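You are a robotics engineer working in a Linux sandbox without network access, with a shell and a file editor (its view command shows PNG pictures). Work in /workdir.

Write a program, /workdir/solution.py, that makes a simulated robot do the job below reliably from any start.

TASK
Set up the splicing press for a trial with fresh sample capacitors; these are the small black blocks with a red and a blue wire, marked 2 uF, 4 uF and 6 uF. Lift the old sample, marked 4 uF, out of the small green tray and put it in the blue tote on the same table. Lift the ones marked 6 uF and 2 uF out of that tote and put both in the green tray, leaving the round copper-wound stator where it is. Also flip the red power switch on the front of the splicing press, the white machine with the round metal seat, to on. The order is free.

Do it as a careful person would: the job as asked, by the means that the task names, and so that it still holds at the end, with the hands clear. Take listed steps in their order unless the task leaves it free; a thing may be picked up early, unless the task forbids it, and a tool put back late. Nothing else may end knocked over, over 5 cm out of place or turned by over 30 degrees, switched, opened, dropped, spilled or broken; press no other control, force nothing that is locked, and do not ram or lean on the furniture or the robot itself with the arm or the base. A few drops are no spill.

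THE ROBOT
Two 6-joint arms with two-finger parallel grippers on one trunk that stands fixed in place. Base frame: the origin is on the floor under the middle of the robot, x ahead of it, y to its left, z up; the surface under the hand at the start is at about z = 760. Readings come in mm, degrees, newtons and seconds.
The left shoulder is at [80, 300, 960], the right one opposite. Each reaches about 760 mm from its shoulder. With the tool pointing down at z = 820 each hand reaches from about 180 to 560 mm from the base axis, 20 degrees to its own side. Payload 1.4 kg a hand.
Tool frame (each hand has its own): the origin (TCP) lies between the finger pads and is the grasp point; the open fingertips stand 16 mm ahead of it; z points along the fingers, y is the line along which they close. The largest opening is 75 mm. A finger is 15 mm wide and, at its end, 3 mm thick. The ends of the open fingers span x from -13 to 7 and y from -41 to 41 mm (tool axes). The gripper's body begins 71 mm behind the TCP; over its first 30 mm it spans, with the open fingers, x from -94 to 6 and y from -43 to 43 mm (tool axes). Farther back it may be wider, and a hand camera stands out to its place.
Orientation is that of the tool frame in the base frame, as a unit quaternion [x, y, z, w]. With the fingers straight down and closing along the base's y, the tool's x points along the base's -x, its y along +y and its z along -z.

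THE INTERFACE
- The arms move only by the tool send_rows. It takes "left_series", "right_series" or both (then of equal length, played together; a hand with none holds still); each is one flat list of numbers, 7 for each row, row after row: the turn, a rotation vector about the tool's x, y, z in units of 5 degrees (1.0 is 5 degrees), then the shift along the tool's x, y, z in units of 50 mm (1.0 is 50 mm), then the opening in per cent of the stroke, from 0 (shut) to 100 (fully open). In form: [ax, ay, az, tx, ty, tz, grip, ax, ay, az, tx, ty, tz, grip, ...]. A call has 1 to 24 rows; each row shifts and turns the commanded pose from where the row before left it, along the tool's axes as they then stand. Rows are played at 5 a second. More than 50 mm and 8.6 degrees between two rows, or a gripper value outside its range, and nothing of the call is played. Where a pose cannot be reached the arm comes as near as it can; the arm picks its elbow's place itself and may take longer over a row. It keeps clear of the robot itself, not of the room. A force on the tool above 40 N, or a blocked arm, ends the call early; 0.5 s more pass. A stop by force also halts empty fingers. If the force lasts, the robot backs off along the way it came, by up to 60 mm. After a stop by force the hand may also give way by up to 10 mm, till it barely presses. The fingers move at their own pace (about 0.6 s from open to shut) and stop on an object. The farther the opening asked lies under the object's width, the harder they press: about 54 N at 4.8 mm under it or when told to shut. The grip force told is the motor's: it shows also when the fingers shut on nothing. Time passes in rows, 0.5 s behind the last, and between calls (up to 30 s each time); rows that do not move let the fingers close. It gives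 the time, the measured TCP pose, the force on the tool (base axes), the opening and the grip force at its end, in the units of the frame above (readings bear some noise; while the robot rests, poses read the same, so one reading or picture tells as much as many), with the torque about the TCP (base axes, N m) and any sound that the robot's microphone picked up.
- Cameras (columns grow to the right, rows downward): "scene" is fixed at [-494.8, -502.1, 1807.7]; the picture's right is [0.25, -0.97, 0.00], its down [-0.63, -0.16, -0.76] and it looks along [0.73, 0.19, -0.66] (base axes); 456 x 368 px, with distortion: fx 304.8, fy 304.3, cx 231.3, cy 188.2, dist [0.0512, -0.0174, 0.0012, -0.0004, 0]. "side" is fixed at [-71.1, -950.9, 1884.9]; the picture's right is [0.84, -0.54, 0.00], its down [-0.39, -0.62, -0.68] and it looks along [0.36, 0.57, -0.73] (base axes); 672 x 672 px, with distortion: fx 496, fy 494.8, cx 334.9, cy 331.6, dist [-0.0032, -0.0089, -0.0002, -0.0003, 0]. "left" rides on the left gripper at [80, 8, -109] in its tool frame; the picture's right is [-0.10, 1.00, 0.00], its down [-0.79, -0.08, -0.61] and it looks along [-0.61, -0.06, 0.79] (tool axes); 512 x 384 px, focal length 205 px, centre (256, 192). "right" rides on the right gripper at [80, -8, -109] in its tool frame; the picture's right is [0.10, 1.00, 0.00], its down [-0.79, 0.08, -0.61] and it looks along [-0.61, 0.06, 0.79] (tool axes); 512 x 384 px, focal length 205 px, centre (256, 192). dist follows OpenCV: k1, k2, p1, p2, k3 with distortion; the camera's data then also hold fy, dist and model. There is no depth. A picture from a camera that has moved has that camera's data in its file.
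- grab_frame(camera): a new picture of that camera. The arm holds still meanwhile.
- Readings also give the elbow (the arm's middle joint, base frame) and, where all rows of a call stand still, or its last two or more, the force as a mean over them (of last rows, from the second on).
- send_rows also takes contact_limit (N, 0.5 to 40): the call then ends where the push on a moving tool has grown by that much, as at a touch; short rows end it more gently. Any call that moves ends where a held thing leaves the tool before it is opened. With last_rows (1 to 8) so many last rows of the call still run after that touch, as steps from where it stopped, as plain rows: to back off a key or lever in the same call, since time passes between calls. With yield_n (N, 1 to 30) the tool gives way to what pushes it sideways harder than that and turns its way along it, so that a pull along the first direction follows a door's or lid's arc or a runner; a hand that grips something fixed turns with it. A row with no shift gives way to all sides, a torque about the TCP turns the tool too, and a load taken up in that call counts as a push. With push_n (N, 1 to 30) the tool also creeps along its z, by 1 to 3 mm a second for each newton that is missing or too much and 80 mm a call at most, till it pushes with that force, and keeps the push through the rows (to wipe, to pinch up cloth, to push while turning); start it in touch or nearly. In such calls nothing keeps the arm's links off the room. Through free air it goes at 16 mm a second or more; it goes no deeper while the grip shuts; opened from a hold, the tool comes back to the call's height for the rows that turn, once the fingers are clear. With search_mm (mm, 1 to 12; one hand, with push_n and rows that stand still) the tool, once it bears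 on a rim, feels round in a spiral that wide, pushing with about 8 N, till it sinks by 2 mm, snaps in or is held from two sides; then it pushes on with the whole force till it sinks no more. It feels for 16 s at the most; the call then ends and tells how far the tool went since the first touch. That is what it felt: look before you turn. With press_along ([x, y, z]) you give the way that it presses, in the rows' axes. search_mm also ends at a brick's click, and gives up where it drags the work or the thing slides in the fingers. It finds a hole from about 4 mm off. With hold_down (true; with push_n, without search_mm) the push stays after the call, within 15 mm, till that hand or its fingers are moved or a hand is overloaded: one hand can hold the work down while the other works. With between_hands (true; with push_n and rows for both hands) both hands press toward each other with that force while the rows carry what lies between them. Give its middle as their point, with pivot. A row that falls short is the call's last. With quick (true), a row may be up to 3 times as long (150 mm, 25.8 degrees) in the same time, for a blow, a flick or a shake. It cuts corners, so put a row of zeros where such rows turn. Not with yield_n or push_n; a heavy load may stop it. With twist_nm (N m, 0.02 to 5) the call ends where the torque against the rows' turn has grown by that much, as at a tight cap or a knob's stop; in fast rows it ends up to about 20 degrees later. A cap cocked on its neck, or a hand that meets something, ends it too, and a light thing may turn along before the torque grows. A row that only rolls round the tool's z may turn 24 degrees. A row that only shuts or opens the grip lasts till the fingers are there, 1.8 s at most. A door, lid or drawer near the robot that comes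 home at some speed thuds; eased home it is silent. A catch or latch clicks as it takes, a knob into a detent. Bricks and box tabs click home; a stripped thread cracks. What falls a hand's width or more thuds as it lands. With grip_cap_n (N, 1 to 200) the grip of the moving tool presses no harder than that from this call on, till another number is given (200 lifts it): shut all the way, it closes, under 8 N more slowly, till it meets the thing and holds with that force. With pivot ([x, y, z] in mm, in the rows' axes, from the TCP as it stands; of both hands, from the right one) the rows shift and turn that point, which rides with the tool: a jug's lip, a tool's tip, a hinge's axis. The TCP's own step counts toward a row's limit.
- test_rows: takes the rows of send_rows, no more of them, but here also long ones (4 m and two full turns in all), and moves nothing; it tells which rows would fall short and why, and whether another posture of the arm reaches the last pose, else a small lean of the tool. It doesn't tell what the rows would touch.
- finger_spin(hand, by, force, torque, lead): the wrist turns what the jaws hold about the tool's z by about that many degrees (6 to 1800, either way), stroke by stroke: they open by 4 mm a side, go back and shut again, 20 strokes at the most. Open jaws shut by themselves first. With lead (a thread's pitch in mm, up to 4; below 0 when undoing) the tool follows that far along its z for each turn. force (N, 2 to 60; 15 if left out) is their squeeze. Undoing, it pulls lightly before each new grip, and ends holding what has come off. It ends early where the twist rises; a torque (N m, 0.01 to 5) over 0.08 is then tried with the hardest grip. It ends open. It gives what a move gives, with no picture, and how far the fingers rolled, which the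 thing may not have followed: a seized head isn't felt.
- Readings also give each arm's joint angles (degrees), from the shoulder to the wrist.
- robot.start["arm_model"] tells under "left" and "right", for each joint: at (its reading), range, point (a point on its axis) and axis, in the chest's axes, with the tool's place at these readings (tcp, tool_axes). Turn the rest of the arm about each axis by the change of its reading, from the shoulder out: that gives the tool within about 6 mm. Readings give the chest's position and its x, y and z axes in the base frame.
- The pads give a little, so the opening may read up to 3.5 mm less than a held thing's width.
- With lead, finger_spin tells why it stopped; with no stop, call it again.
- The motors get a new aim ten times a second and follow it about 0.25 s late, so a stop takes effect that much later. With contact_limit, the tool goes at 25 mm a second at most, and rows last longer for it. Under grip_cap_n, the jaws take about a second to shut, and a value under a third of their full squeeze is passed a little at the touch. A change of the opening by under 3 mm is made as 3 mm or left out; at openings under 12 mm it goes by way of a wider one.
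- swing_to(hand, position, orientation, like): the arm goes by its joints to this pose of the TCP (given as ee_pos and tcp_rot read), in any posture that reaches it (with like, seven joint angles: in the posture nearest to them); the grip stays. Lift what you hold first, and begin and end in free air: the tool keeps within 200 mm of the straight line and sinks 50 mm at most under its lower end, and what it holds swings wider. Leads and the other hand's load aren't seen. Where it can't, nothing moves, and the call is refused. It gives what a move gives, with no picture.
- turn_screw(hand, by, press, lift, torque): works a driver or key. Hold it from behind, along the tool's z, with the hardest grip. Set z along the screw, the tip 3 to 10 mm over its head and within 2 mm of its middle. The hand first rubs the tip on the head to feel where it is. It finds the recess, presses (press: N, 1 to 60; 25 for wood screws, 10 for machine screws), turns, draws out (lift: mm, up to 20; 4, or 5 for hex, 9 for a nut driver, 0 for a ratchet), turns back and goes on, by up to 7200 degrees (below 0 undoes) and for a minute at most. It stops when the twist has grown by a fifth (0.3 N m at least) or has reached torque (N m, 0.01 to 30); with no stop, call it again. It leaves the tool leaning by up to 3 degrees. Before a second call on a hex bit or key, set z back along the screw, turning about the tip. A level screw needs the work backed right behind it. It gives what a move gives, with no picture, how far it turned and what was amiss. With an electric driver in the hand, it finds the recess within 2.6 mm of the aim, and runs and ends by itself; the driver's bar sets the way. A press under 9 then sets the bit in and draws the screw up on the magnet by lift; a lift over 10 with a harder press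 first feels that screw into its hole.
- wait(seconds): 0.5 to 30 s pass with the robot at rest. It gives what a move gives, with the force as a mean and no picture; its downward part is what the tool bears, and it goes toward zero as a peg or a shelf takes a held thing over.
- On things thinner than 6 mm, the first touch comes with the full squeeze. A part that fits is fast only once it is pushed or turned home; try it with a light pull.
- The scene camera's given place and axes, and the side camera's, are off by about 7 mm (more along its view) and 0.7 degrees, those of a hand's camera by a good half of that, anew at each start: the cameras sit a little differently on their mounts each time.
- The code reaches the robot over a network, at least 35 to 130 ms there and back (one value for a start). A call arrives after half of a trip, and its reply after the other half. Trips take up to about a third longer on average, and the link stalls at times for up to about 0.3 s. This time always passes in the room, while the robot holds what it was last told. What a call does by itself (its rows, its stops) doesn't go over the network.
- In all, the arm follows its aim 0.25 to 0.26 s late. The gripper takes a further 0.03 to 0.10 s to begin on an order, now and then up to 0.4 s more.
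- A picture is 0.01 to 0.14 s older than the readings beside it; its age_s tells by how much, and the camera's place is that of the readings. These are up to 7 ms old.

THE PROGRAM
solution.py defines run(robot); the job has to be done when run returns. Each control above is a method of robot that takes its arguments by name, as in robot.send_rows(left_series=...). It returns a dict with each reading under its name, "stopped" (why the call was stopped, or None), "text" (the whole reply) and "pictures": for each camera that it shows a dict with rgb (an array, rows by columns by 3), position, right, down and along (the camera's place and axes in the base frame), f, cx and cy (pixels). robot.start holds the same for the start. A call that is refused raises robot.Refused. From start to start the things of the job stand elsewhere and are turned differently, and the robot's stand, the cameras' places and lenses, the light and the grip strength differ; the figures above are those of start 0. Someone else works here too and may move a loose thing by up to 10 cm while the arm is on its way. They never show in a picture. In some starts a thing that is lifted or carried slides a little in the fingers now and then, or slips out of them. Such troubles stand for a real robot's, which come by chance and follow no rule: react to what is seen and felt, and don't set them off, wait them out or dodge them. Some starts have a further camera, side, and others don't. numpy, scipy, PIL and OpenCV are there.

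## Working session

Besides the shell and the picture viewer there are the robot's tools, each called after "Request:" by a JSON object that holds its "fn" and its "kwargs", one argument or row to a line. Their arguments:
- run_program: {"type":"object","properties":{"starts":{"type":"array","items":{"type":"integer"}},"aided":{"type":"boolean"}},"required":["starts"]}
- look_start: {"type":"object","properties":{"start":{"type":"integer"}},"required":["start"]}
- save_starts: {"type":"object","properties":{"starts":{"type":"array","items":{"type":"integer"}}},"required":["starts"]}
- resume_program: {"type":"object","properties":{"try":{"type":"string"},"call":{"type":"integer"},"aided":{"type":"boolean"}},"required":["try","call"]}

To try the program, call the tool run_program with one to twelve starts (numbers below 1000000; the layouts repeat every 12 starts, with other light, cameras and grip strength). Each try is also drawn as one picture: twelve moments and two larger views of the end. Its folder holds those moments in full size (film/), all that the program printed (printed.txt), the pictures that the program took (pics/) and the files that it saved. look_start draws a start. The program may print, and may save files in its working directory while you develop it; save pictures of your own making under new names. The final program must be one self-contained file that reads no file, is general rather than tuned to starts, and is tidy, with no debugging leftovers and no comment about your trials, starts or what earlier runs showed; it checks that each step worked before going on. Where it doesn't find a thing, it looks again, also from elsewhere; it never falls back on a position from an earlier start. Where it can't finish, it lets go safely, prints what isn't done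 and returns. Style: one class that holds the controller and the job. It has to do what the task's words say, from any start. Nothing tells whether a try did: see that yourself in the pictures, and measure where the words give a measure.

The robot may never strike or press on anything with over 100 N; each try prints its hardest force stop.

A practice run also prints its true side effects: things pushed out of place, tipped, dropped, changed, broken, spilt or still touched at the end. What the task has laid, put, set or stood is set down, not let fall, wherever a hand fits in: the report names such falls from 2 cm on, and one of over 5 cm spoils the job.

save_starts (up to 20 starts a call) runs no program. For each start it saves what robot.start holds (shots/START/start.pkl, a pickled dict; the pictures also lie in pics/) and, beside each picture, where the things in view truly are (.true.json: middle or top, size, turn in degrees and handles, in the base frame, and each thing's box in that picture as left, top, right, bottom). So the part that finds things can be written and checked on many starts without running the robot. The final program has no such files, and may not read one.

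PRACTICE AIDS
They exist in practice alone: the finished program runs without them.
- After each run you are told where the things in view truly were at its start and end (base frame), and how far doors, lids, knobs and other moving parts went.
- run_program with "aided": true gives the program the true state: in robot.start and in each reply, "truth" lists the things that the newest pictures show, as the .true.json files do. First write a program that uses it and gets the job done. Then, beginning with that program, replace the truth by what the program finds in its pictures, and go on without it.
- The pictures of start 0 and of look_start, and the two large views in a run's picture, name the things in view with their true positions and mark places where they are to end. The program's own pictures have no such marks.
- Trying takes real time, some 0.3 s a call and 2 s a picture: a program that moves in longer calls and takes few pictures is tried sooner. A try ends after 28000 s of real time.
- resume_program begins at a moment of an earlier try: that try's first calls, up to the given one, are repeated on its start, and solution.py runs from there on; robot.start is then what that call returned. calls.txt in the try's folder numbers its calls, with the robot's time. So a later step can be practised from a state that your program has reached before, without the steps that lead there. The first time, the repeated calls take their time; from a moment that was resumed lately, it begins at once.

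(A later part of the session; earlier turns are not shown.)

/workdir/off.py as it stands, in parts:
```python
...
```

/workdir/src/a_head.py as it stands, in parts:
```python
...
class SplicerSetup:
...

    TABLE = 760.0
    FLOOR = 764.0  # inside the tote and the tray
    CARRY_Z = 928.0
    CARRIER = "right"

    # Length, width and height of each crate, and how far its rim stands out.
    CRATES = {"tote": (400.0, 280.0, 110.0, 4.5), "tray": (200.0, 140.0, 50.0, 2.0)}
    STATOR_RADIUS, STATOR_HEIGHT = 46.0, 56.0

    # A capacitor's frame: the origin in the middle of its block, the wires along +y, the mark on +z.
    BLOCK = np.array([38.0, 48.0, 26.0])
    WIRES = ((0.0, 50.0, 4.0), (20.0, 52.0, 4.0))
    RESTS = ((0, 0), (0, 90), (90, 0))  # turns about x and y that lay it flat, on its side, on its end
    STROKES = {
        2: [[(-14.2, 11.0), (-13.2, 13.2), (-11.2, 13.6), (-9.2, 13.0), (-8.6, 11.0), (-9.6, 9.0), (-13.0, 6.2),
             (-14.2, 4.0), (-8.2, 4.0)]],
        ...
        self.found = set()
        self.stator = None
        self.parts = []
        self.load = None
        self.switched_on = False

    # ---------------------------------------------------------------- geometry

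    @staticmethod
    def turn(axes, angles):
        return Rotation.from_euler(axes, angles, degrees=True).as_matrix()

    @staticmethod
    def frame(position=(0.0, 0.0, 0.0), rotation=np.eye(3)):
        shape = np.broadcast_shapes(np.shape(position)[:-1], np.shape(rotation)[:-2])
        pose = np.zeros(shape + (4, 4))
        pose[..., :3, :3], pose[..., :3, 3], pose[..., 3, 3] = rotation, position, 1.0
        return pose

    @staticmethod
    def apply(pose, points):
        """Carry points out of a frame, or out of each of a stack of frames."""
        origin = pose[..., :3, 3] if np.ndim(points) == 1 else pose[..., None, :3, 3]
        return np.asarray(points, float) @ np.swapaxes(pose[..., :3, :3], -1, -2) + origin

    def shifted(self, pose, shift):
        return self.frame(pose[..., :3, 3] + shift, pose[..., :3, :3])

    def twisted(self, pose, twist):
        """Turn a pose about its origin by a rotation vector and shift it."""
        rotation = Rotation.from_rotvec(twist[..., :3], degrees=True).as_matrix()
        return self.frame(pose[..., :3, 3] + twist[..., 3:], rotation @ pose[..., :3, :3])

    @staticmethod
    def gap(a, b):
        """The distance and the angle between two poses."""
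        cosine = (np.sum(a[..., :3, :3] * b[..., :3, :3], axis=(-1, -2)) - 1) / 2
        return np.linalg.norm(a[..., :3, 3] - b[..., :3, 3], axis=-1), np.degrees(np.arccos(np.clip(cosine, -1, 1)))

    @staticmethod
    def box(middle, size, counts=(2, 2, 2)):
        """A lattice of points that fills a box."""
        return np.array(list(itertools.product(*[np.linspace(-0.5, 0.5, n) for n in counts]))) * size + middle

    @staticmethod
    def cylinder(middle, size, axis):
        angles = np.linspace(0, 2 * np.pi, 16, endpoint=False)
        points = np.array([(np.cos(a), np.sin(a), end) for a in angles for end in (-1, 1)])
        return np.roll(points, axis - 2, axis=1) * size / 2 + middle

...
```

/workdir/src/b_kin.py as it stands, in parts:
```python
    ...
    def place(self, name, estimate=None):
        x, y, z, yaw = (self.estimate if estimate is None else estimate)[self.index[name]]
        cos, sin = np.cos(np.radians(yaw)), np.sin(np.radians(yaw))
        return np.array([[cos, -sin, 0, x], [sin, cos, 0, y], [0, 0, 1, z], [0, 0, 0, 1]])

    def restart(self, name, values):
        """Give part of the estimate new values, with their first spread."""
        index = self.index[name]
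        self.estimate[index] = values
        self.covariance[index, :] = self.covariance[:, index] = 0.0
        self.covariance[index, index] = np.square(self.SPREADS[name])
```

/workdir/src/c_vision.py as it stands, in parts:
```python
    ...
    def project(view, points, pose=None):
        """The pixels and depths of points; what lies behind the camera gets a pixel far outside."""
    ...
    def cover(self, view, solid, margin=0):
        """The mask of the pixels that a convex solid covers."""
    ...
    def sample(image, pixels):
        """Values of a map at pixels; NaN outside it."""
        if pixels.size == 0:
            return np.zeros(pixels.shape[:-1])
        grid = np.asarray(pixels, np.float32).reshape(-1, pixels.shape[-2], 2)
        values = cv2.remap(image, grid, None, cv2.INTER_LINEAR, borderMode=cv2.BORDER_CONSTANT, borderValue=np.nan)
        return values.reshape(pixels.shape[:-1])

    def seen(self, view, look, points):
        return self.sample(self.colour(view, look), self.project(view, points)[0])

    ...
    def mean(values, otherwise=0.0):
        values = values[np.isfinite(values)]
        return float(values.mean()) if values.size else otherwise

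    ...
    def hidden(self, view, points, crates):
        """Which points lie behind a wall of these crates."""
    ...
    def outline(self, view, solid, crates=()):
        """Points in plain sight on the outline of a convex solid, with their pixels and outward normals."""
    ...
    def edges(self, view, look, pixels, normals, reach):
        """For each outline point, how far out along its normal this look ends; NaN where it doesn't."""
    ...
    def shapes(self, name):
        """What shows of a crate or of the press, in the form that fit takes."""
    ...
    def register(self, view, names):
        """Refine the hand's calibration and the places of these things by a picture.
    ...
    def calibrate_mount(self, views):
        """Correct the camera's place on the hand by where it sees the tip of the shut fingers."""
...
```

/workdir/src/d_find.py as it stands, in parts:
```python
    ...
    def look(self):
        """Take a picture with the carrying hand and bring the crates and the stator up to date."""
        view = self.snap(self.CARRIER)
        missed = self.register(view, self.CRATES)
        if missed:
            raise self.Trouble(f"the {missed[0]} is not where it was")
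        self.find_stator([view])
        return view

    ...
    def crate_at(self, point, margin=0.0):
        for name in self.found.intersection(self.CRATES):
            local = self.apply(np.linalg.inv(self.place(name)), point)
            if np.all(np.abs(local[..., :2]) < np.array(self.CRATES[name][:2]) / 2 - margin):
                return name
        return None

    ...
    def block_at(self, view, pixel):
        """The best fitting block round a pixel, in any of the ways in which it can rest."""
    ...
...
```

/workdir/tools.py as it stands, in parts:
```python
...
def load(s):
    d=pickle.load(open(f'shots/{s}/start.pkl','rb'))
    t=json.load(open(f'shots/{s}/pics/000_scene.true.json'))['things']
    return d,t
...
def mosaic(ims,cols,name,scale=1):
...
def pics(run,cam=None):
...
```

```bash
            whole = np.isfinite(patch[10:46, 8:36]).all()
            patch = np.nan_to_num(patch, nan=float(np.nanmedian(patch)))
            blur = [0.8 / np.linalg.norm(pixels[0, 0] - other) for other in (pixels[0, 1], pixels[1, 0])]
            marks = {digit: self.mark_image(digit, blur) for digit in (2, 4, 6)}
            scores = np.max([cv2.matchTemplate(patch, mark, cv2.TM_CCOEFF_NORMED) for mark in marks.values()], axis=0)
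            if scores.max() > best:
                best = scores.max()
                row, column = np.unravel_index(np.argmax(scores), scores.shape)
                figure = patch[max(row - 1, 0):row + 37, max(column - 1, 0):column + 27]
                ranks = sorted((cv2.matchTemplate(figure, mark[:, :26], cv2.TM_CCOEFF_NORMED).max(), digit)
                               for digit, mark in marks.items())
                plain = whole and max(blur) < 2.6 and ranks[2][0] > 0.75 and 1 - ranks[1][0] > 1.5 * (1 - ranks[2][0])
                part.update(pose=pose, marked=True, number=ranks[2][1] if plain else None, ranks=ranks, blur=blur, best=best)

    def wire_match(self, view, pose):
        """How plainly a red line runs out of the block where this pose has its wires."""
        points = self.apply(pose, self.box((0, 46, 2), (34, 32, 0), (35, 9, 1)))
        if abs(pose[2, 0]) > 0.7:
            points = self.apply(pose, self.box((0, 46, 0), (34, 32, 0), (35, 9, 1))[:, ::-1])
        redness = self.seen(view, "wire", points)
        block = self.cover(view, self.apply(pose, self.box((0, 0, 0), self.BLOCK)), 1).astype(np.float32)
        redness[self.hidden(view, points, self.CRATES) | (self.sample(block, self.project(view, points)[0]) > 0)] = np.nan
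        rows = [row for row in redness.reshape(35, 9).T if np.isfinite(row).mean() > 0.7]
        return float(np.median([np.nanmax(row) - np.nanmedian(row) for row in rows])) if len(rows) > 2 else 0.0

    def find_parts(self, view):
        """All capacitors that a hand's picture shows."""
        if self.stator is not None:
            size = (2 * self.STATOR_RADIUS, 2 * self.STATOR_RADIUS, self.STATOR_HEIGHT)
            view = dict(view, maps={}, blind=view["blind"] | self.cover(view, self.cylinder(self.stator, size, 2), 1))
        eye = view["pose"][:3, 3]
        value = cv2.medianBlur(view["image"].max(-1).astype(np.uint8), 13)
        depth = cv2.distanceTransform((self.colour(view, "grey") > 0.6).astype(np.uint8), cv2.DIST_L2, 5)
        depth = cv2.GaussianBlur(depth, (0, 0), 2.0)
        peaks = np.argwhere((depth == cv2.dilate(depth, np.ones((13, 13)))) & (depth > 3) & (value < 150))
        parts = []
        for row, column in sorted(peaks, key=lambda peak: -depth[tuple(peak)]):
            ray = self.ray(view, (column, row))
            distance = (eye[2] - self.FLOOR - 13) / max(-ray[2], 1e-3)
            point = eye + distance * ray
            if (not 8 < depth[row, column] * distance * (ray @ view["pose"][:3, 2]) / view["f"] < 36
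                    or np.linalg.norm((point - self.links[self.CARRIER]["foot"])[:2]) > 780
                    or any(np.linalg.norm(point - part["pose"][:3, 3]) < 24 for part in parts)):
                continue
            part = self.block_at(view, (column, row))
            if part is None or part["match"] < 0.45 or part["agree"] < 0.45:
                continue
            part["wired"] = part["marked"]
            if not part["marked"]:
                ways = [part["pose"], self.twisted(part["pose"], np.array([0, 0, 180.0, 0, 0, 0]))]
                wires = [self.wire_match(view, pose) for pose in ways]
                part.update(pose=ways[np.argmax(wires)], wired=max(wires) > 0.12, wires=wires)
            if part["wired"] or self.crate_at(point):
                part["quality"] = part["score"] + part["shown"] + 0.3 * part["wired"] - distance / 1000
                parts.append(part)
        return parts

    def search_press(self, view):
        """Find the panel with a red lever, a green and a black button in a row, and a display above them."""
        rays = {}
        for look in ("red", "green"):
            _, _, stats, middles = cv2.connectedComponentsWithStats((self.colour(view, look) > 0.5).astype(np.uint8))
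            rays[look] = [self.ray(view, middle) for middle, stat in zip(middles[1:], stats[1:]) if 10 < stat[4] < 3000]
        lever, button = self.lever(False).mean(0), np.array(self.BUTTONS["green"][0])
        dark = [self.box(self.DISPLAY[0], (76, 0, 12), (9, 1, 3)), self.box(self.BUTTONS["black"][0], (8, 0, 8))]
        light = self.box(self.DISPLAY[0], (128, 0, 66), (9, 1, 2))
        best = (0.45, None)
        for red, green in itertools.product(rays["red"], rays["green"]):
            if not 0.85 < red @ green < 0.998:
                continue
            for yaw in np.degrees(np.arctan2(red[1], red[0])) - 90 + np.arange(-60, 61, 7.5):
                rotation = self.turn("z", yaw)
                pair, span = np.column_stack([-red, green]), rotation @ (button - lever)
                ranges = np.linalg.lstsq(pair, span, rcond=None)[0]
                if not 120 < ranges[1] < 900 or np.linalg.norm(pair @ ranges - span) > 22:
                    continue
                pose = self.frame(view["pose"][:3, 3] + ranges[1] * green - rotation @ button, rotation)
                display, black, panel = (self.mean(self.seen(view, "dark", self.apply(pose, points)), 0.3)
                                         for points in (*dark, light))
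                if 0.7 * display + 0.3 * black - panel > best[0]:
                    best = (0.7 * display + 0.3 * black - panel, (*pose[:3, 3], yaw))
        if best[1] is not None:
            self.restart("press", best[1])
            if not self.register(view, ["press"]):
                self.found.add("press")

    def lever_is_on(self, view):
        """Whether the red lever points up (True) or down (False); None if the picture doesn't tell."""
        red = self.colour(view, "red")
        up, down = (self.cover(view, self.apply(self.place("press"), self.lever(on))) for on in (True, False))
        lead = self.mean(red[up & ~down]) - self.mean(red[down & ~up])
        return None if abs(lead) < 0.25 else bool(lead > 0)

E
cat > off.py <<'E'
from tools import *
import time
from scipy.spatial.transform import Rotation as Rot
np.set_printoptions(suppress=True,linewidth=170,precision=1)
ns={}; exec(''.join(open(f).read() for f in sorted(glob.glob('src/[a-y]_*.py'))),ns); S=ns['SplicerSetup']
class Fake:
    class Refused(Exception): pass
    def __init__(s,d): s.start=d
    def grab_frame(s,camera): return {'pictures':{camera:s.next}}
def make(s):
    d,t=load(s); f=Fake(d); c=S(f)
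    for h in('left','right'): f.next=d['pictures'][h]; c.snap(h)
    return c,d,t
def view(c,p,cam=None,width=0):
    cam=cam or p['camera']; c.robot.next=p
    if cam in('left','right'): c.state[cam+'_width']=width
    return c.snap(cam)
def truth(t):
    o={}
    for n,k in(('tote','blue tote'),('tray','green pass tray')):
        x=[x for x in t if x['name']==k and 'top' in x][0]; o[n]=np.array(x['top'][:2]+[760,x['yaw']])
    sw=thing(t,'splicing press power switch')
    if sw: o['press']=np.array(sw[0]['pivot']+[-135])
    o['caps']=[S.frame(x['centre'],S.turn('z',x['yaw']))@S.frame((0,-26,0)) for x in thing(t,'box capacitor')]
    o['stator']=np.array(thing(t,'unspliced stator')[0]['centre'])
    return o
def perr(c,T,n):
    e=c.estimate[c.index[n]]-T[n]; e[3]=(e[3]+90)%180-90; return e
def draw(c,v,names=(),parts=()):
    im=v['rgb'].copy()
    b=v['blind'].astype(np.uint8); im[(b-cv2.erode(b,np.ones((3,3))))>0]=(255,0,255)
    L=[(c.apply(c.place(n),so),cr) for n in names for _,so,_,cr in c.shapes(n)]
    if 'press' in names: L.append((c.apply(c.place('press'),c.lever(False)),()))
    for p in parts: L+=[(c.apply(p['pose'],c.box((0,0,0),c.BLOCK)),()),(c.apply(p['pose'],c.box(*c.WIRES)),())]
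    for so,cr in L:
        for u,w in c.outline(v,so,cr)[1]: im[int(round(w)),int(round(u))]=(255,255,0)
    return im
E
cat > t1.py <<'E'
from off import *
ims=[]
for s in (0,1,8,11):
    c,d,t=make(s); T=truth(t); P=pics(f'003_start{s}','right')[1:]
    t0=time.time()
    vs=[view(c,P[i]) for i in (4,5,6)]; c.calibrate_mount(vs)
    fx=[view(c,d['pictures']['scene'],'scene')]
    for n in('tote','tray'): c.search_crate(n,vs+fx)
    print(s,'coarse',perr(c,T,'tote'),perr(c,T,'tray'),'mount',c.estimate[c.index['mount','right']],round(time.time()-t0,1))
    for i in (5,4,6,7,8,9,10,13,14,15,19):
        v=view(c,P[i]); c.restart('play',0); pred=c.hand_and_camera(v,c.estimate)[0]; t0=time.time()
        m=c.register(v,c.CRATES); c.find_stator([v]); ps=c.find_parts(v)
        es=[]
        for p in ps:
            k=np.argmin([c.gap(p['pose'],q)[0] for q in T['caps']]); es.append(f"{'462'[k]}:{p['number']}{'m' if p['marked'] else ''} {c.gap(p['pose'],T['caps'][k])[0]:.0f}mm {c.gap(p['pose'],T['caps'][k])[1]:.0f}d")
        if s in(0,8) or m: print(i,m,[f'{a:.0f}/{b:.0f}' for a,b in v['tally'].values()],'innov',np.array(c.gap(pred,v['tool'])),perr(c,T,'tote'),perr(c,T,'tray'),es,round(time.time()-t0,1))
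        if i in(7,19): ims.append(draw(c,v,c.CRATES,ps))
    print('stator',c.stator-T['stator'],c.estimate[c.arm_index('right')][:13],c.estimate[c.index['mount','right']])
mosaic(ims[:6],3,'v/a.png')
E
python3 t1.py
```

```text
0 coarse [  1.1 -13.9   0.    1. ] [ 6.1 -8.9  0.   1. ] mount [ 0.2  0.2  0.1  1.9 -3.1  1.3] 0.5
5 [] ['50/51', '37/41'] innov [6.4 2.2] [-0.4  1.3  0.  -0.8] [-3.6 -2.4 -0.  -1.2] ['2:Nonem 2mm 5d'] 0.6
4 [] ['74/80', '17/19'] innov [3.4 1.2] [-1.   2.1  0.   0.1] [-7.9  1.6 -0.  -0.4] ['6:Nonem 4mm 3d', '2:Nonem 1mm 3d'] 0.3
6 [] ['40/41', '35/37'] innov [2.8 0.6] [-3.1  4.1  0.   0.3] [-11.    4.   -0.   -0.1] [] 0.6
7 [] ['47/50', '31/34'] innov [0.9 0.8] [-3.7  3.3  0.1  0.2] [-10.2   2.7  -0.1  -0. ] ['2:None 2mm 3d', '6:Nonem 5mm 2d'] 0.7
8 [] ['75/76', '23/24'] innov [1.  0.3] [-5.1  4.4  0.1  0. ] [-10.4   3.3  -0.1  -0.3] ['2:Nonem 5mm 2d', '6:None 6mm 6d'] 0.4
9 [] ['80/83', '1/1'] innov [1.6 0.7] [-6.9  5.4  0.1 -0.1] [-11.6   3.8  -0.1  -0.5] ['6:Nonem 8mm 3d'] 0.2
10 [] ['71/72', '1/5'] innov [1.6 0.3] [-6.9  4.9  0.1 -0.2] [-11.4   3.1  -0.1  -0.5] ['6:None 10mm 1d', '2:None 13mm 105d'] 0.4
13 [] ['57/61', '4/4'] innov [1.9 0.6] [-6.4  5.3  0.1 -0.1] [-11.3   3.8  -0.1  -0.4] ['6:6m 8mm 0d'] 0.5
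14 [] ['27/31', '0/1'] innov [2.  0.4] [-5.9  4.8  0.1 -0.1] [-11.    3.4  -0.1  -0.4] ['6:6m 9mm 1d'] 0.3
15 [] ['52/52', '0/0'] innov [1.7 0.3] [-6.1  4.6  0.1 -0.1] [-10.9   2.9  -0.1  -0.5] ['2:Nonem 7mm 1d', '6:6m 7mm 1d'] 0.2
19 [] ['46/48', '26/31'] innov [1.1 0.4] [-6.2  4.4  0.1 -0.1] [-11.6   3.1  -0.   -0.5] ['6:6m 8mm 4d'] 0.7
stator [-8.9  4.5  0. ] [-0.1  0.1  0.5  1.3  1.7 -0.8  0.4  0.2 -1.1 -0.   0.3 -0.3 -3. ] [ 0.2 -0.2  0.1  1.2 -3.   3.3]
1 coarse [-5.9 -1.9  0.   0. ] [-6.9  5.1  0.   1. ] mount [ 0.   0.   0.   0.2 -0.9  0.1] 0.5
stator [-0.7  0.5  0. ] [ 0.1 -0.6 -0.2  0.5  0.   2.   0.4  0.5 -0.8  0.  -0.1  0.  -2.8] [-0.2 -0.2  0.1 -0.5 -1.1  1.7]
8 coarse [ 6.  14.1  0.   1. ] [ 2.   4.1  0.  -3. ] mount [ 0.1 -0.1  0.  -0.8 -1.1 -0.4] 0.5
5 [] ['61/63', '25/27'] innov [6.3 1.9] [ 5.2  2.2  0.  -0.9] [ 6.7 -0.8 -0.  -0.8] ['6:Nonem 5mm 1d', '2:Nonem 7mm 0d', '4:Nonem 10mm 1d'] 0.2
4 [] ['75/81', '10/10'] innov [4.5 0.8] [ 3.2 -0.6  0.1 -0.1] [-0.  -0.8 -0.   0.1] ['2:Nonem 3mm 0d', '6:Nonem 3mm 1d'] 0.2
6 [] ['45/46', '19/23'] innov [1.8 0.6] [ 1.8 -2.2  0.1 -0.4] [-0.4 -3.7 -0.  -0.2] ['2:Nonem 3mm 1d'] 0.4
7 [] ['48/51', '18/23'] innov [1.6 0.3] [ 0.4 -3.   0.1 -0.4] [-1.2 -4.7 -0.1 -0.4] ['6:6m 4mm 0d', '2:Nonem 4mm 1d', '4:Nonem 4mm 2d'] 0.3
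8 [] ['85/88', '11/11'] innov [2.3 0.3] [-0.7 -3.   0.1 -0.8] [-0.4 -6.  -0.1 -0.6] ['2:2m 5mm 2d', '6:6m 5mm 1d'] 0.2
9 [] ['60/60', '0/0'] innov [1.1 0.3] [-1.6 -2.9  0.1 -1. ] [-0.8 -6.5 -0.1 -0.8] ['2:2m 5mm 3d', '6:6m 4mm 1d'] 0.2
10 [] ['57/57', '0/0'] innov [1.2 0.5] [-1.6 -2.5  0.1 -0.9] [-1.  -6.1 -0.1 -0.8] ['2:2m 2mm 2d', '6:6m 2mm 1d'] 0.2
13 [] ['58/63', '0/0'] innov [1.9 0.2] [-1.2 -3.1  0.1 -1. ] [-0.6 -6.8 -0.1 -0.8] ['6:6m 4mm 2d'] 0.5
14 [] ['26/28', '0/0'] innov [1.  0.1] [-0.9 -3.5  0.1 -0.9] [-0.3 -7.2 -0.1 -0.7] ['6:6m 3mm 2d', '2:Nonem 3mm 3d'] 0.4
15 [] ['53/53', '0/0'] innov [1.7 0.1] [-0.7 -3.3  0.1 -0.9] [-0.5 -6.7 -0.1 -0.7] [] 0.1
19 [] ['38/38', '9/13'] innov [0.4 0.2] [-0.9 -3.1  0.1 -0.8] [-0.6 -6.6 -0.1 -0.6] ['6:6m 2mm 3d', '2:Nonem 3mm 1d'] 0.4
stator [-2.1 -4.8  0. ] [ 0.3  0.1  0.1 -0.4 -2.6 -1.1  0.3  0.6 -0.8  0.1  0.1  0.3 -3. ] [ 0.  -0.2 -0.2 -2.8 -0.7  2.5]
11 coarse [11.8 -4.1  0.   1. ] [ 2.8 -4.1  0.   1. ] mount [-0.1  0.3 -0.1  4.5  1.3  2.5] 0.5
stator [20.2 14.3  0. ] [ 0.1 -0.2 -0.1  0.3 -1.2  0.6  0.2  0.7 -1.1  0.   0.1 -0.  -1.8] [-0.4  0.1 -0.3  5.2  1.   2.5]
```

View /workdir/v/a.png

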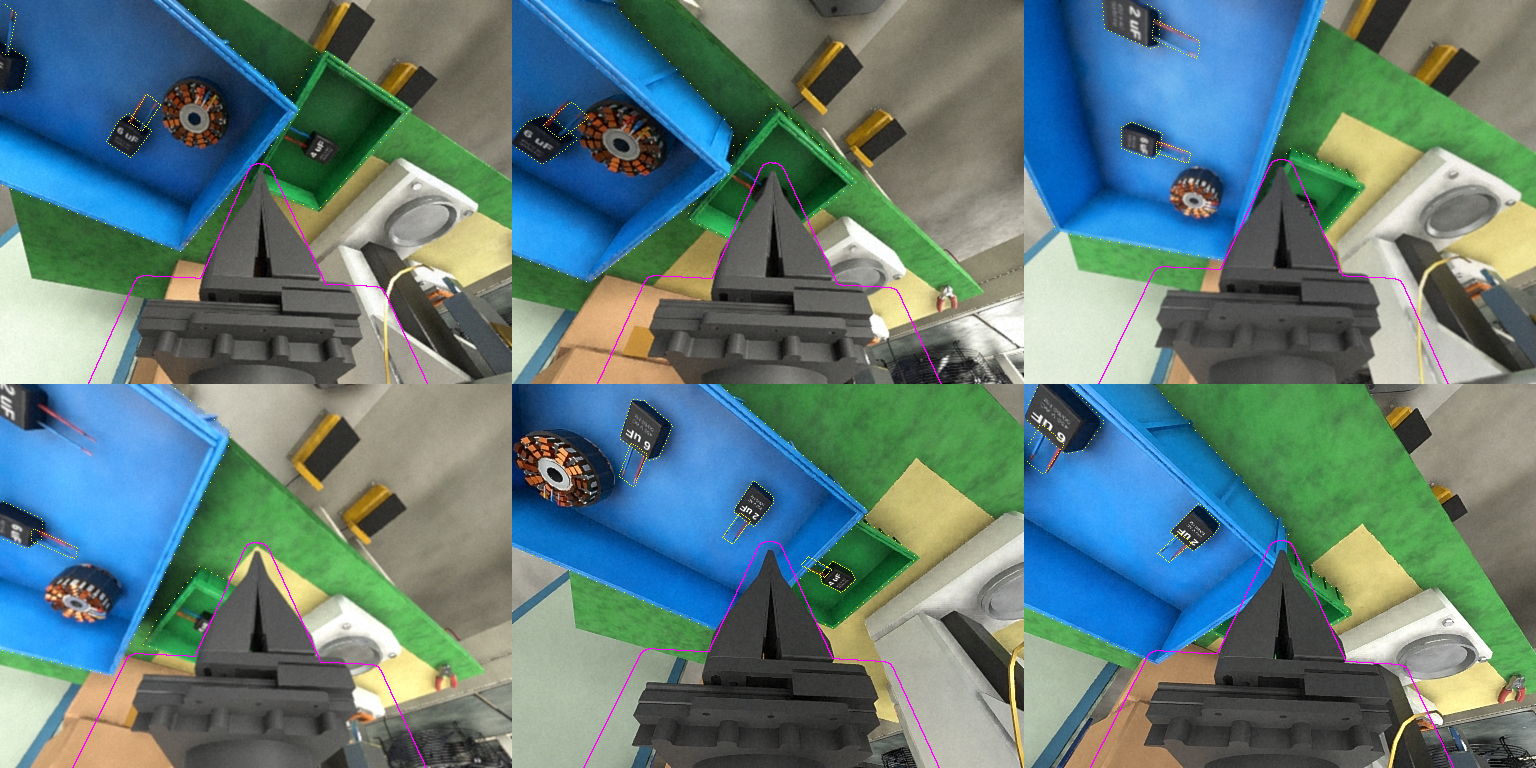

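```bash
cd /workdir; cat > ed.py <<'E'
import glob
def rep(old,new):
    hits=[f for f in glob.glob('src/*.py') if old in open(f).read()]
    assert len(hits)==1 and open(hits[0]).read().count(old)==1,(hits,old[:80])
    s=open(hits[0]).read(); open(hits[0],'w').write(s.replace(old,new))
def meth(name,new):
    import re
    for f in glob.glob('src/[a-y]_*.py'):
        s=open(f).read()
        m=re.search(r'(    @staticmethod\n)?    def '+name+r'\(.*?(?=\n    def |\n    @|\n    # ---|\n\ndef |\Z)',s,re.S)
        if m:
            open(f,'w').write(s[:m.start()]+new.strip('\n')+'\n'+('\n' if m.end()==len(s) else '')+s[m.end():] if new.strip() else s[:m.start()]+s[m.end()+1:]); return
    raise KeyError(name)
E
python3 - <<'E'
from ed import *
meth('colour','''
    @staticmethod
    def colour(view, name):
        """A map from 0 to 1 of how well each pixel has this look; NaN where the hand is in the way."""
        if name not in view["maps"]:
            red, green, blue = cv2.split(view["image"])
            value = np.maximum(red, np.maximum(green, blue))
            chroma = value - np.minimum(red, np.minimum(green, blue))
            looks = {
                "tote": lambda: 2.0 * (blue - (red + green) / 2) / (blue + 20),
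                "tray": lambda: np.minimum(1.3 - 6.2 * (red - 0.6 * blue) / (green + 1),
                                           6.0 * (green - blue) / (green + 10) - 0.4),
                "chroma": lambda: chroma / 255,
                "black": lambda: np.minimum(1.55 - 3.5 * chroma / (value + 30), (190 - value) / 60),
                "dark": lambda: 1.4 - 1.4 * (value + 6) / (6 + cv2.morphologyEx(
                    cv2.blur(value, (3, 3)), cv2.MORPH_CLOSE, np.ones((71, 71), np.uint8))),
                "red": lambda: 2.0 * (red - np.maximum(1.25 * green, blue)) / (red + 20),
                "green": lambda: 3.5 * (green - np.maximum(red, blue)) / (green + 20),
                "copper": lambda: np.minimum(6 * (red - 1.3 * green), 4 * (red - 1.7 * blue)) / (red + 20),
                "wire": lambda: 2.5 * red / (red + green + blue + 10) - 0.25,
            }
            view["maps"][name] = np.where(view["blind"], np.nan, np.clip(looks[name](), 0, 1)).astype(np.float32)
        return view["maps"][name]

    def against_ground(self, view, point, radius):
        """The view with a further map, "grey": how far each pixel lacks the colour of the ground round a point."""
        chroma = self.colour(view, "chroma")
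        rings = np.vstack([self.cylinder(point, np.array([size, size, 10]), 2) for size in (2 * radius, 2.4 * radius)])
        ground = self.seen(view, "chroma", rings)[self.seen(view, "black", rings) < 0.5]
        level = max(np.percentile(ground, 35), 0.06) if ground.size else 0.06
        return dict(view, maps=dict(view["maps"], grey=np.clip(1.2 - 1.3 * chroma / level, 0, 1).astype(np.float32)))
''')
meth('find_stator','''
    def stator_points(self, middle):
        return self.cylinder(middle, self.STATOR, 2)

    def find_stator(self, view):
        """Find the round thing in the tote that is rich in copper; keep its last place if it doesn't show."""
        length, width = np.array(self.CRATES["tote"][:2]) - 16
        counts = (int(length / 3), int(width / 3), 1)
        points = self.apply(self.place("tote"), self.box((0, 0, self.STATOR[2] - 4), (length, width, 0), counts))
        copper = np.nan_to_num(self.seen(view, "copper", points)) * ~self.hidden(view, points, ["tote"])
        density = cv2.GaussianBlur(copper.reshape(counts[:2]), (0, 0), 9, borderType=cv2.BORDER_CONSTANT)
        if density.max() < 0.08:
            return
        middle = np.r_[points[np.argmax(density), :2], self.FLOOR + self.STATOR[2] / 2]
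        change, _, tally = self.fit(self.against_ground(view, middle, 65),
                                    [("stator", self.stator_points(middle), "grey", ["tote"])],
                                    lambda shift: (view["pose"], {"stator": self.frame((*shift, 0))}), 100 * np.eye(2))
        if tally["stator"][0] >= 20 or self.stator is None or np.linalg.norm(middle - self.stator) > 35:
            self.stator = middle + (*change, 0)
''')
rep("self.find_stator([view])","self.find_stator(view)")
rep("STATOR_RADIUS, STATOR_HEIGHT = 46.0, 56.0","STATOR = np.array([90.0, 90.0, 50.0])")
meth('find_parts','''
    def find_parts(self, view):
        """All capacitors that a hand's picture shows."""
        if self.stator is not None:
            view = dict(view, maps={}, blind=view["blind"] | self.cover(view, self.stator_points(self.stator), 2))
        eye = view["pose"][:3, 3]
        black = cv2.morphologyEx((self.colour(view, "black") > 0.5).astype(np.uint8), cv2.MORPH_CLOSE, np.ones((5, 5)))
        depth = cv2.GaussianBlur(cv2.distanceTransform(np.pad(black, 1), cv2.DIST_L2, 5)[1:-1, 1:-1], (0, 0), 2.0)
        peaks = np.argwhere((depth == cv2.dilate(depth, np.ones((13, 13)))) & (depth > 3))
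        parts = []
        for row, column in sorted(peaks, key=lambda peak: -depth[tuple(peak)]):
            ray = self.ray(view, (column, row))
            distance = (eye[2] - self.FLOOR - 13) / max(-ray[2], 1e-3)
            point = eye + distance * ray
            if (not 8 < depth[row, column] * distance * (ray @ view["pose"][:3, 2]) / view["f"] < 36
                    or np.linalg.norm((point - self.links[self.CARRIER]["foot"])[:2]) > 780
                    or any(np.linalg.norm(point - part["pose"][:3, 3]) < 24 for part in parts)):
                continue
            part = self.block_at(self.against_ground(view, point, 42), (column, row))
            if part is None or part["match"] < 0.45 or part["agree"] < 0.45:
                continue
            part["wired"] = part["marked"]
            if not part["marked"]:
                ways = [part["pose"], self.twisted(part["pose"], np.array([0, 0, 180.0, 0, 0, 0]))]
                wires = [self.wire_match(view, pose) for pose in ways]
                part.update(pose=ways[np.argmax(wires)], wired=max(wires) > 0.12, wires=wires)
            if part["wired"] or self.crate_at(point):
                part["quality"] = part["score"] + part["shown"] + 0.3 * part["wired"] - distance / 1000
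                parts.append(part)
        return parts
''')
E
cat > t2.py <<'E'
from off import *
import collections
acc=collections.defaultdict(list); marks=collections.defaultdict(list); stat=collections.Counter()
for s in (0,1,8,11):
    c,d,t=make(s); T=truth(t); P=pics(f'003_start{s}','right')[1:]
    vs=[view(c,P[i]) for i in (4,5,6)]; c.calibrate_mount(vs)
    for n in('tote','tray'):
        c.restart(n,T[n]); c.found.add(n); i=c.index[n]; c.covariance[i,i]=[.3,.3,.1,.1]
    for i in (5,4,6,0,1,2,3,7,8,9,10,11,12,13,14,15,16,17,18,19):
        v=view(c,P[i]); m=c.register(v,c.CRATES); c.find_stator(v); ps=c.find_parts(v)
        if m: print(s,i,m,v['tally'])
        for n in c.CRATES:
            _,so,look,cr=c.shapes(n)[0]; pts,px,nr=c.outline(v,c.apply(c.place(n),so),cr)
            off=c.edges(v,look,px,nr,3)*c.project(v,pts)[1]/205
            acc[n,'base']+=list(off[pts[:,2]<762]); acc[n,'rim']+=list(off[pts[:,2]>800 if n=='tray' else pts[:,2]>860])
        got=set()
        for p in ps:
            k=np.argmin([c.gap(p['pose'],q)[0] for q in T['caps']]); e=c.gap(p['pose'],T['caps'][k]); got.add(k)
            stat['found']+=1; stat['marked']+=p['marked']; stat['read']+=p['number'] is not None; stat['wrong']+=p['number'] not in(None,(4,6,2)[k])
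            if e[0]>8 or e[1]>10: print(s,i,k,np.array(e),{a:np.round(p[a],2).tolist() for a in('match','agree','shown','marked','wired')})
            else:
                acc['cap','pos'].append(e[0]); acc['cap','ang'].append(e[1]); g=c.against_ground(v,p['pose'][:3,3],42)
                pts,px,nr=c.outline(v,c.apply(p['pose'],c.box((0,0,0),c.BLOCK)),c.CRATES); acc['cap','off']+=list(c.edges(g,'grey',px,nr,3))
            if p['marked'] and max(p['blur'])<2.2:
                x,y=np.meshgrid(np.arange(-19,19,.1),np.arange(24,-8,-.1)); marks[k].append(c.sample(v['rgb'].min(-1).astype(np.float32),c.project(v,c.apply(p['pose'],np.stack([x,y,0*x+13],-1)))[0]))
        for k,q in enumerate(T['caps']):
            if k not in got and len(c.outline(v,c.apply(q,c.box((0,0,0),c.BLOCK)),c.CRATES)[0])>36: print('miss',s,i,k)
        if c.stator is not None: acc['stator','e'].append(np.linalg.norm((c.stator-T['stator'])[:2]))
for k,v in acc.items(): print(k,np.round(np.nanpercentile(v,[25,50,75,100]),2).tolist())
print(stat)
ims=[]
for k in range(3):
    if not marks[k]: continue
    m=np.nanmean(marks[k],0); m=np.nan_to_num((m-m.min())/np.ptp(m)*255).astype(np.uint8); m=np.dstack([m]*3)
    for st in c.STROKES[(4,6,2)[k]]+c.STROKES['uF']: cv2.polylines(m,[((np.array(st)*(1,-1)+(19,24))*10).astype(np.int32)],False,(255,0,0))
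    ims.append(m)
for h in('left','right'):
    m=np.mean([load(s)[0]['pictures'][h]['rgb'] for s in os.listdir('shots')],0)
    c,d,t=make(0); v=view(c,d['pictures'][h],h,75); m=cv2.resize(np.clip((m[140:220,190:330]-40)*2.5,0,255).astype(np.uint8),None,fx=4,fy=4)
    for sd in(-1,1):
        for u in c.project(v,c.apply(v['tool'],np.array([[6,37.5*sd,16],[6,39*sd,15],[6,47*sd,-20],[6,37.5*sd,-20]])))[0]: cv2.circle(m,tuple(((u+.5-(190,140))*4).astype(int)),2,(255,0,0),-1)
    ims.append(m)
mosaic([np.hstack(ims)],1,'v/a.png',.8)
E
python3 t2.py
```

```text
Traceback (most recent call last):
  File "/workdir/t2.py", line 20, in <module>
    if e[0]>8 or e[1]>10: print(s,i,k,np.array(e),{a:np.round(p[a],2).tolist() for a in('match','agree','shown','marked','wired')})
                                                     ~~~~~~~~^^^^^^^^
numpy._core._exceptions._UFuncOutputCastingError: Cannot cast ufunc 'multiply' output from dtype('float64') to dtype('bool') with casting rule 'same_kind'
```

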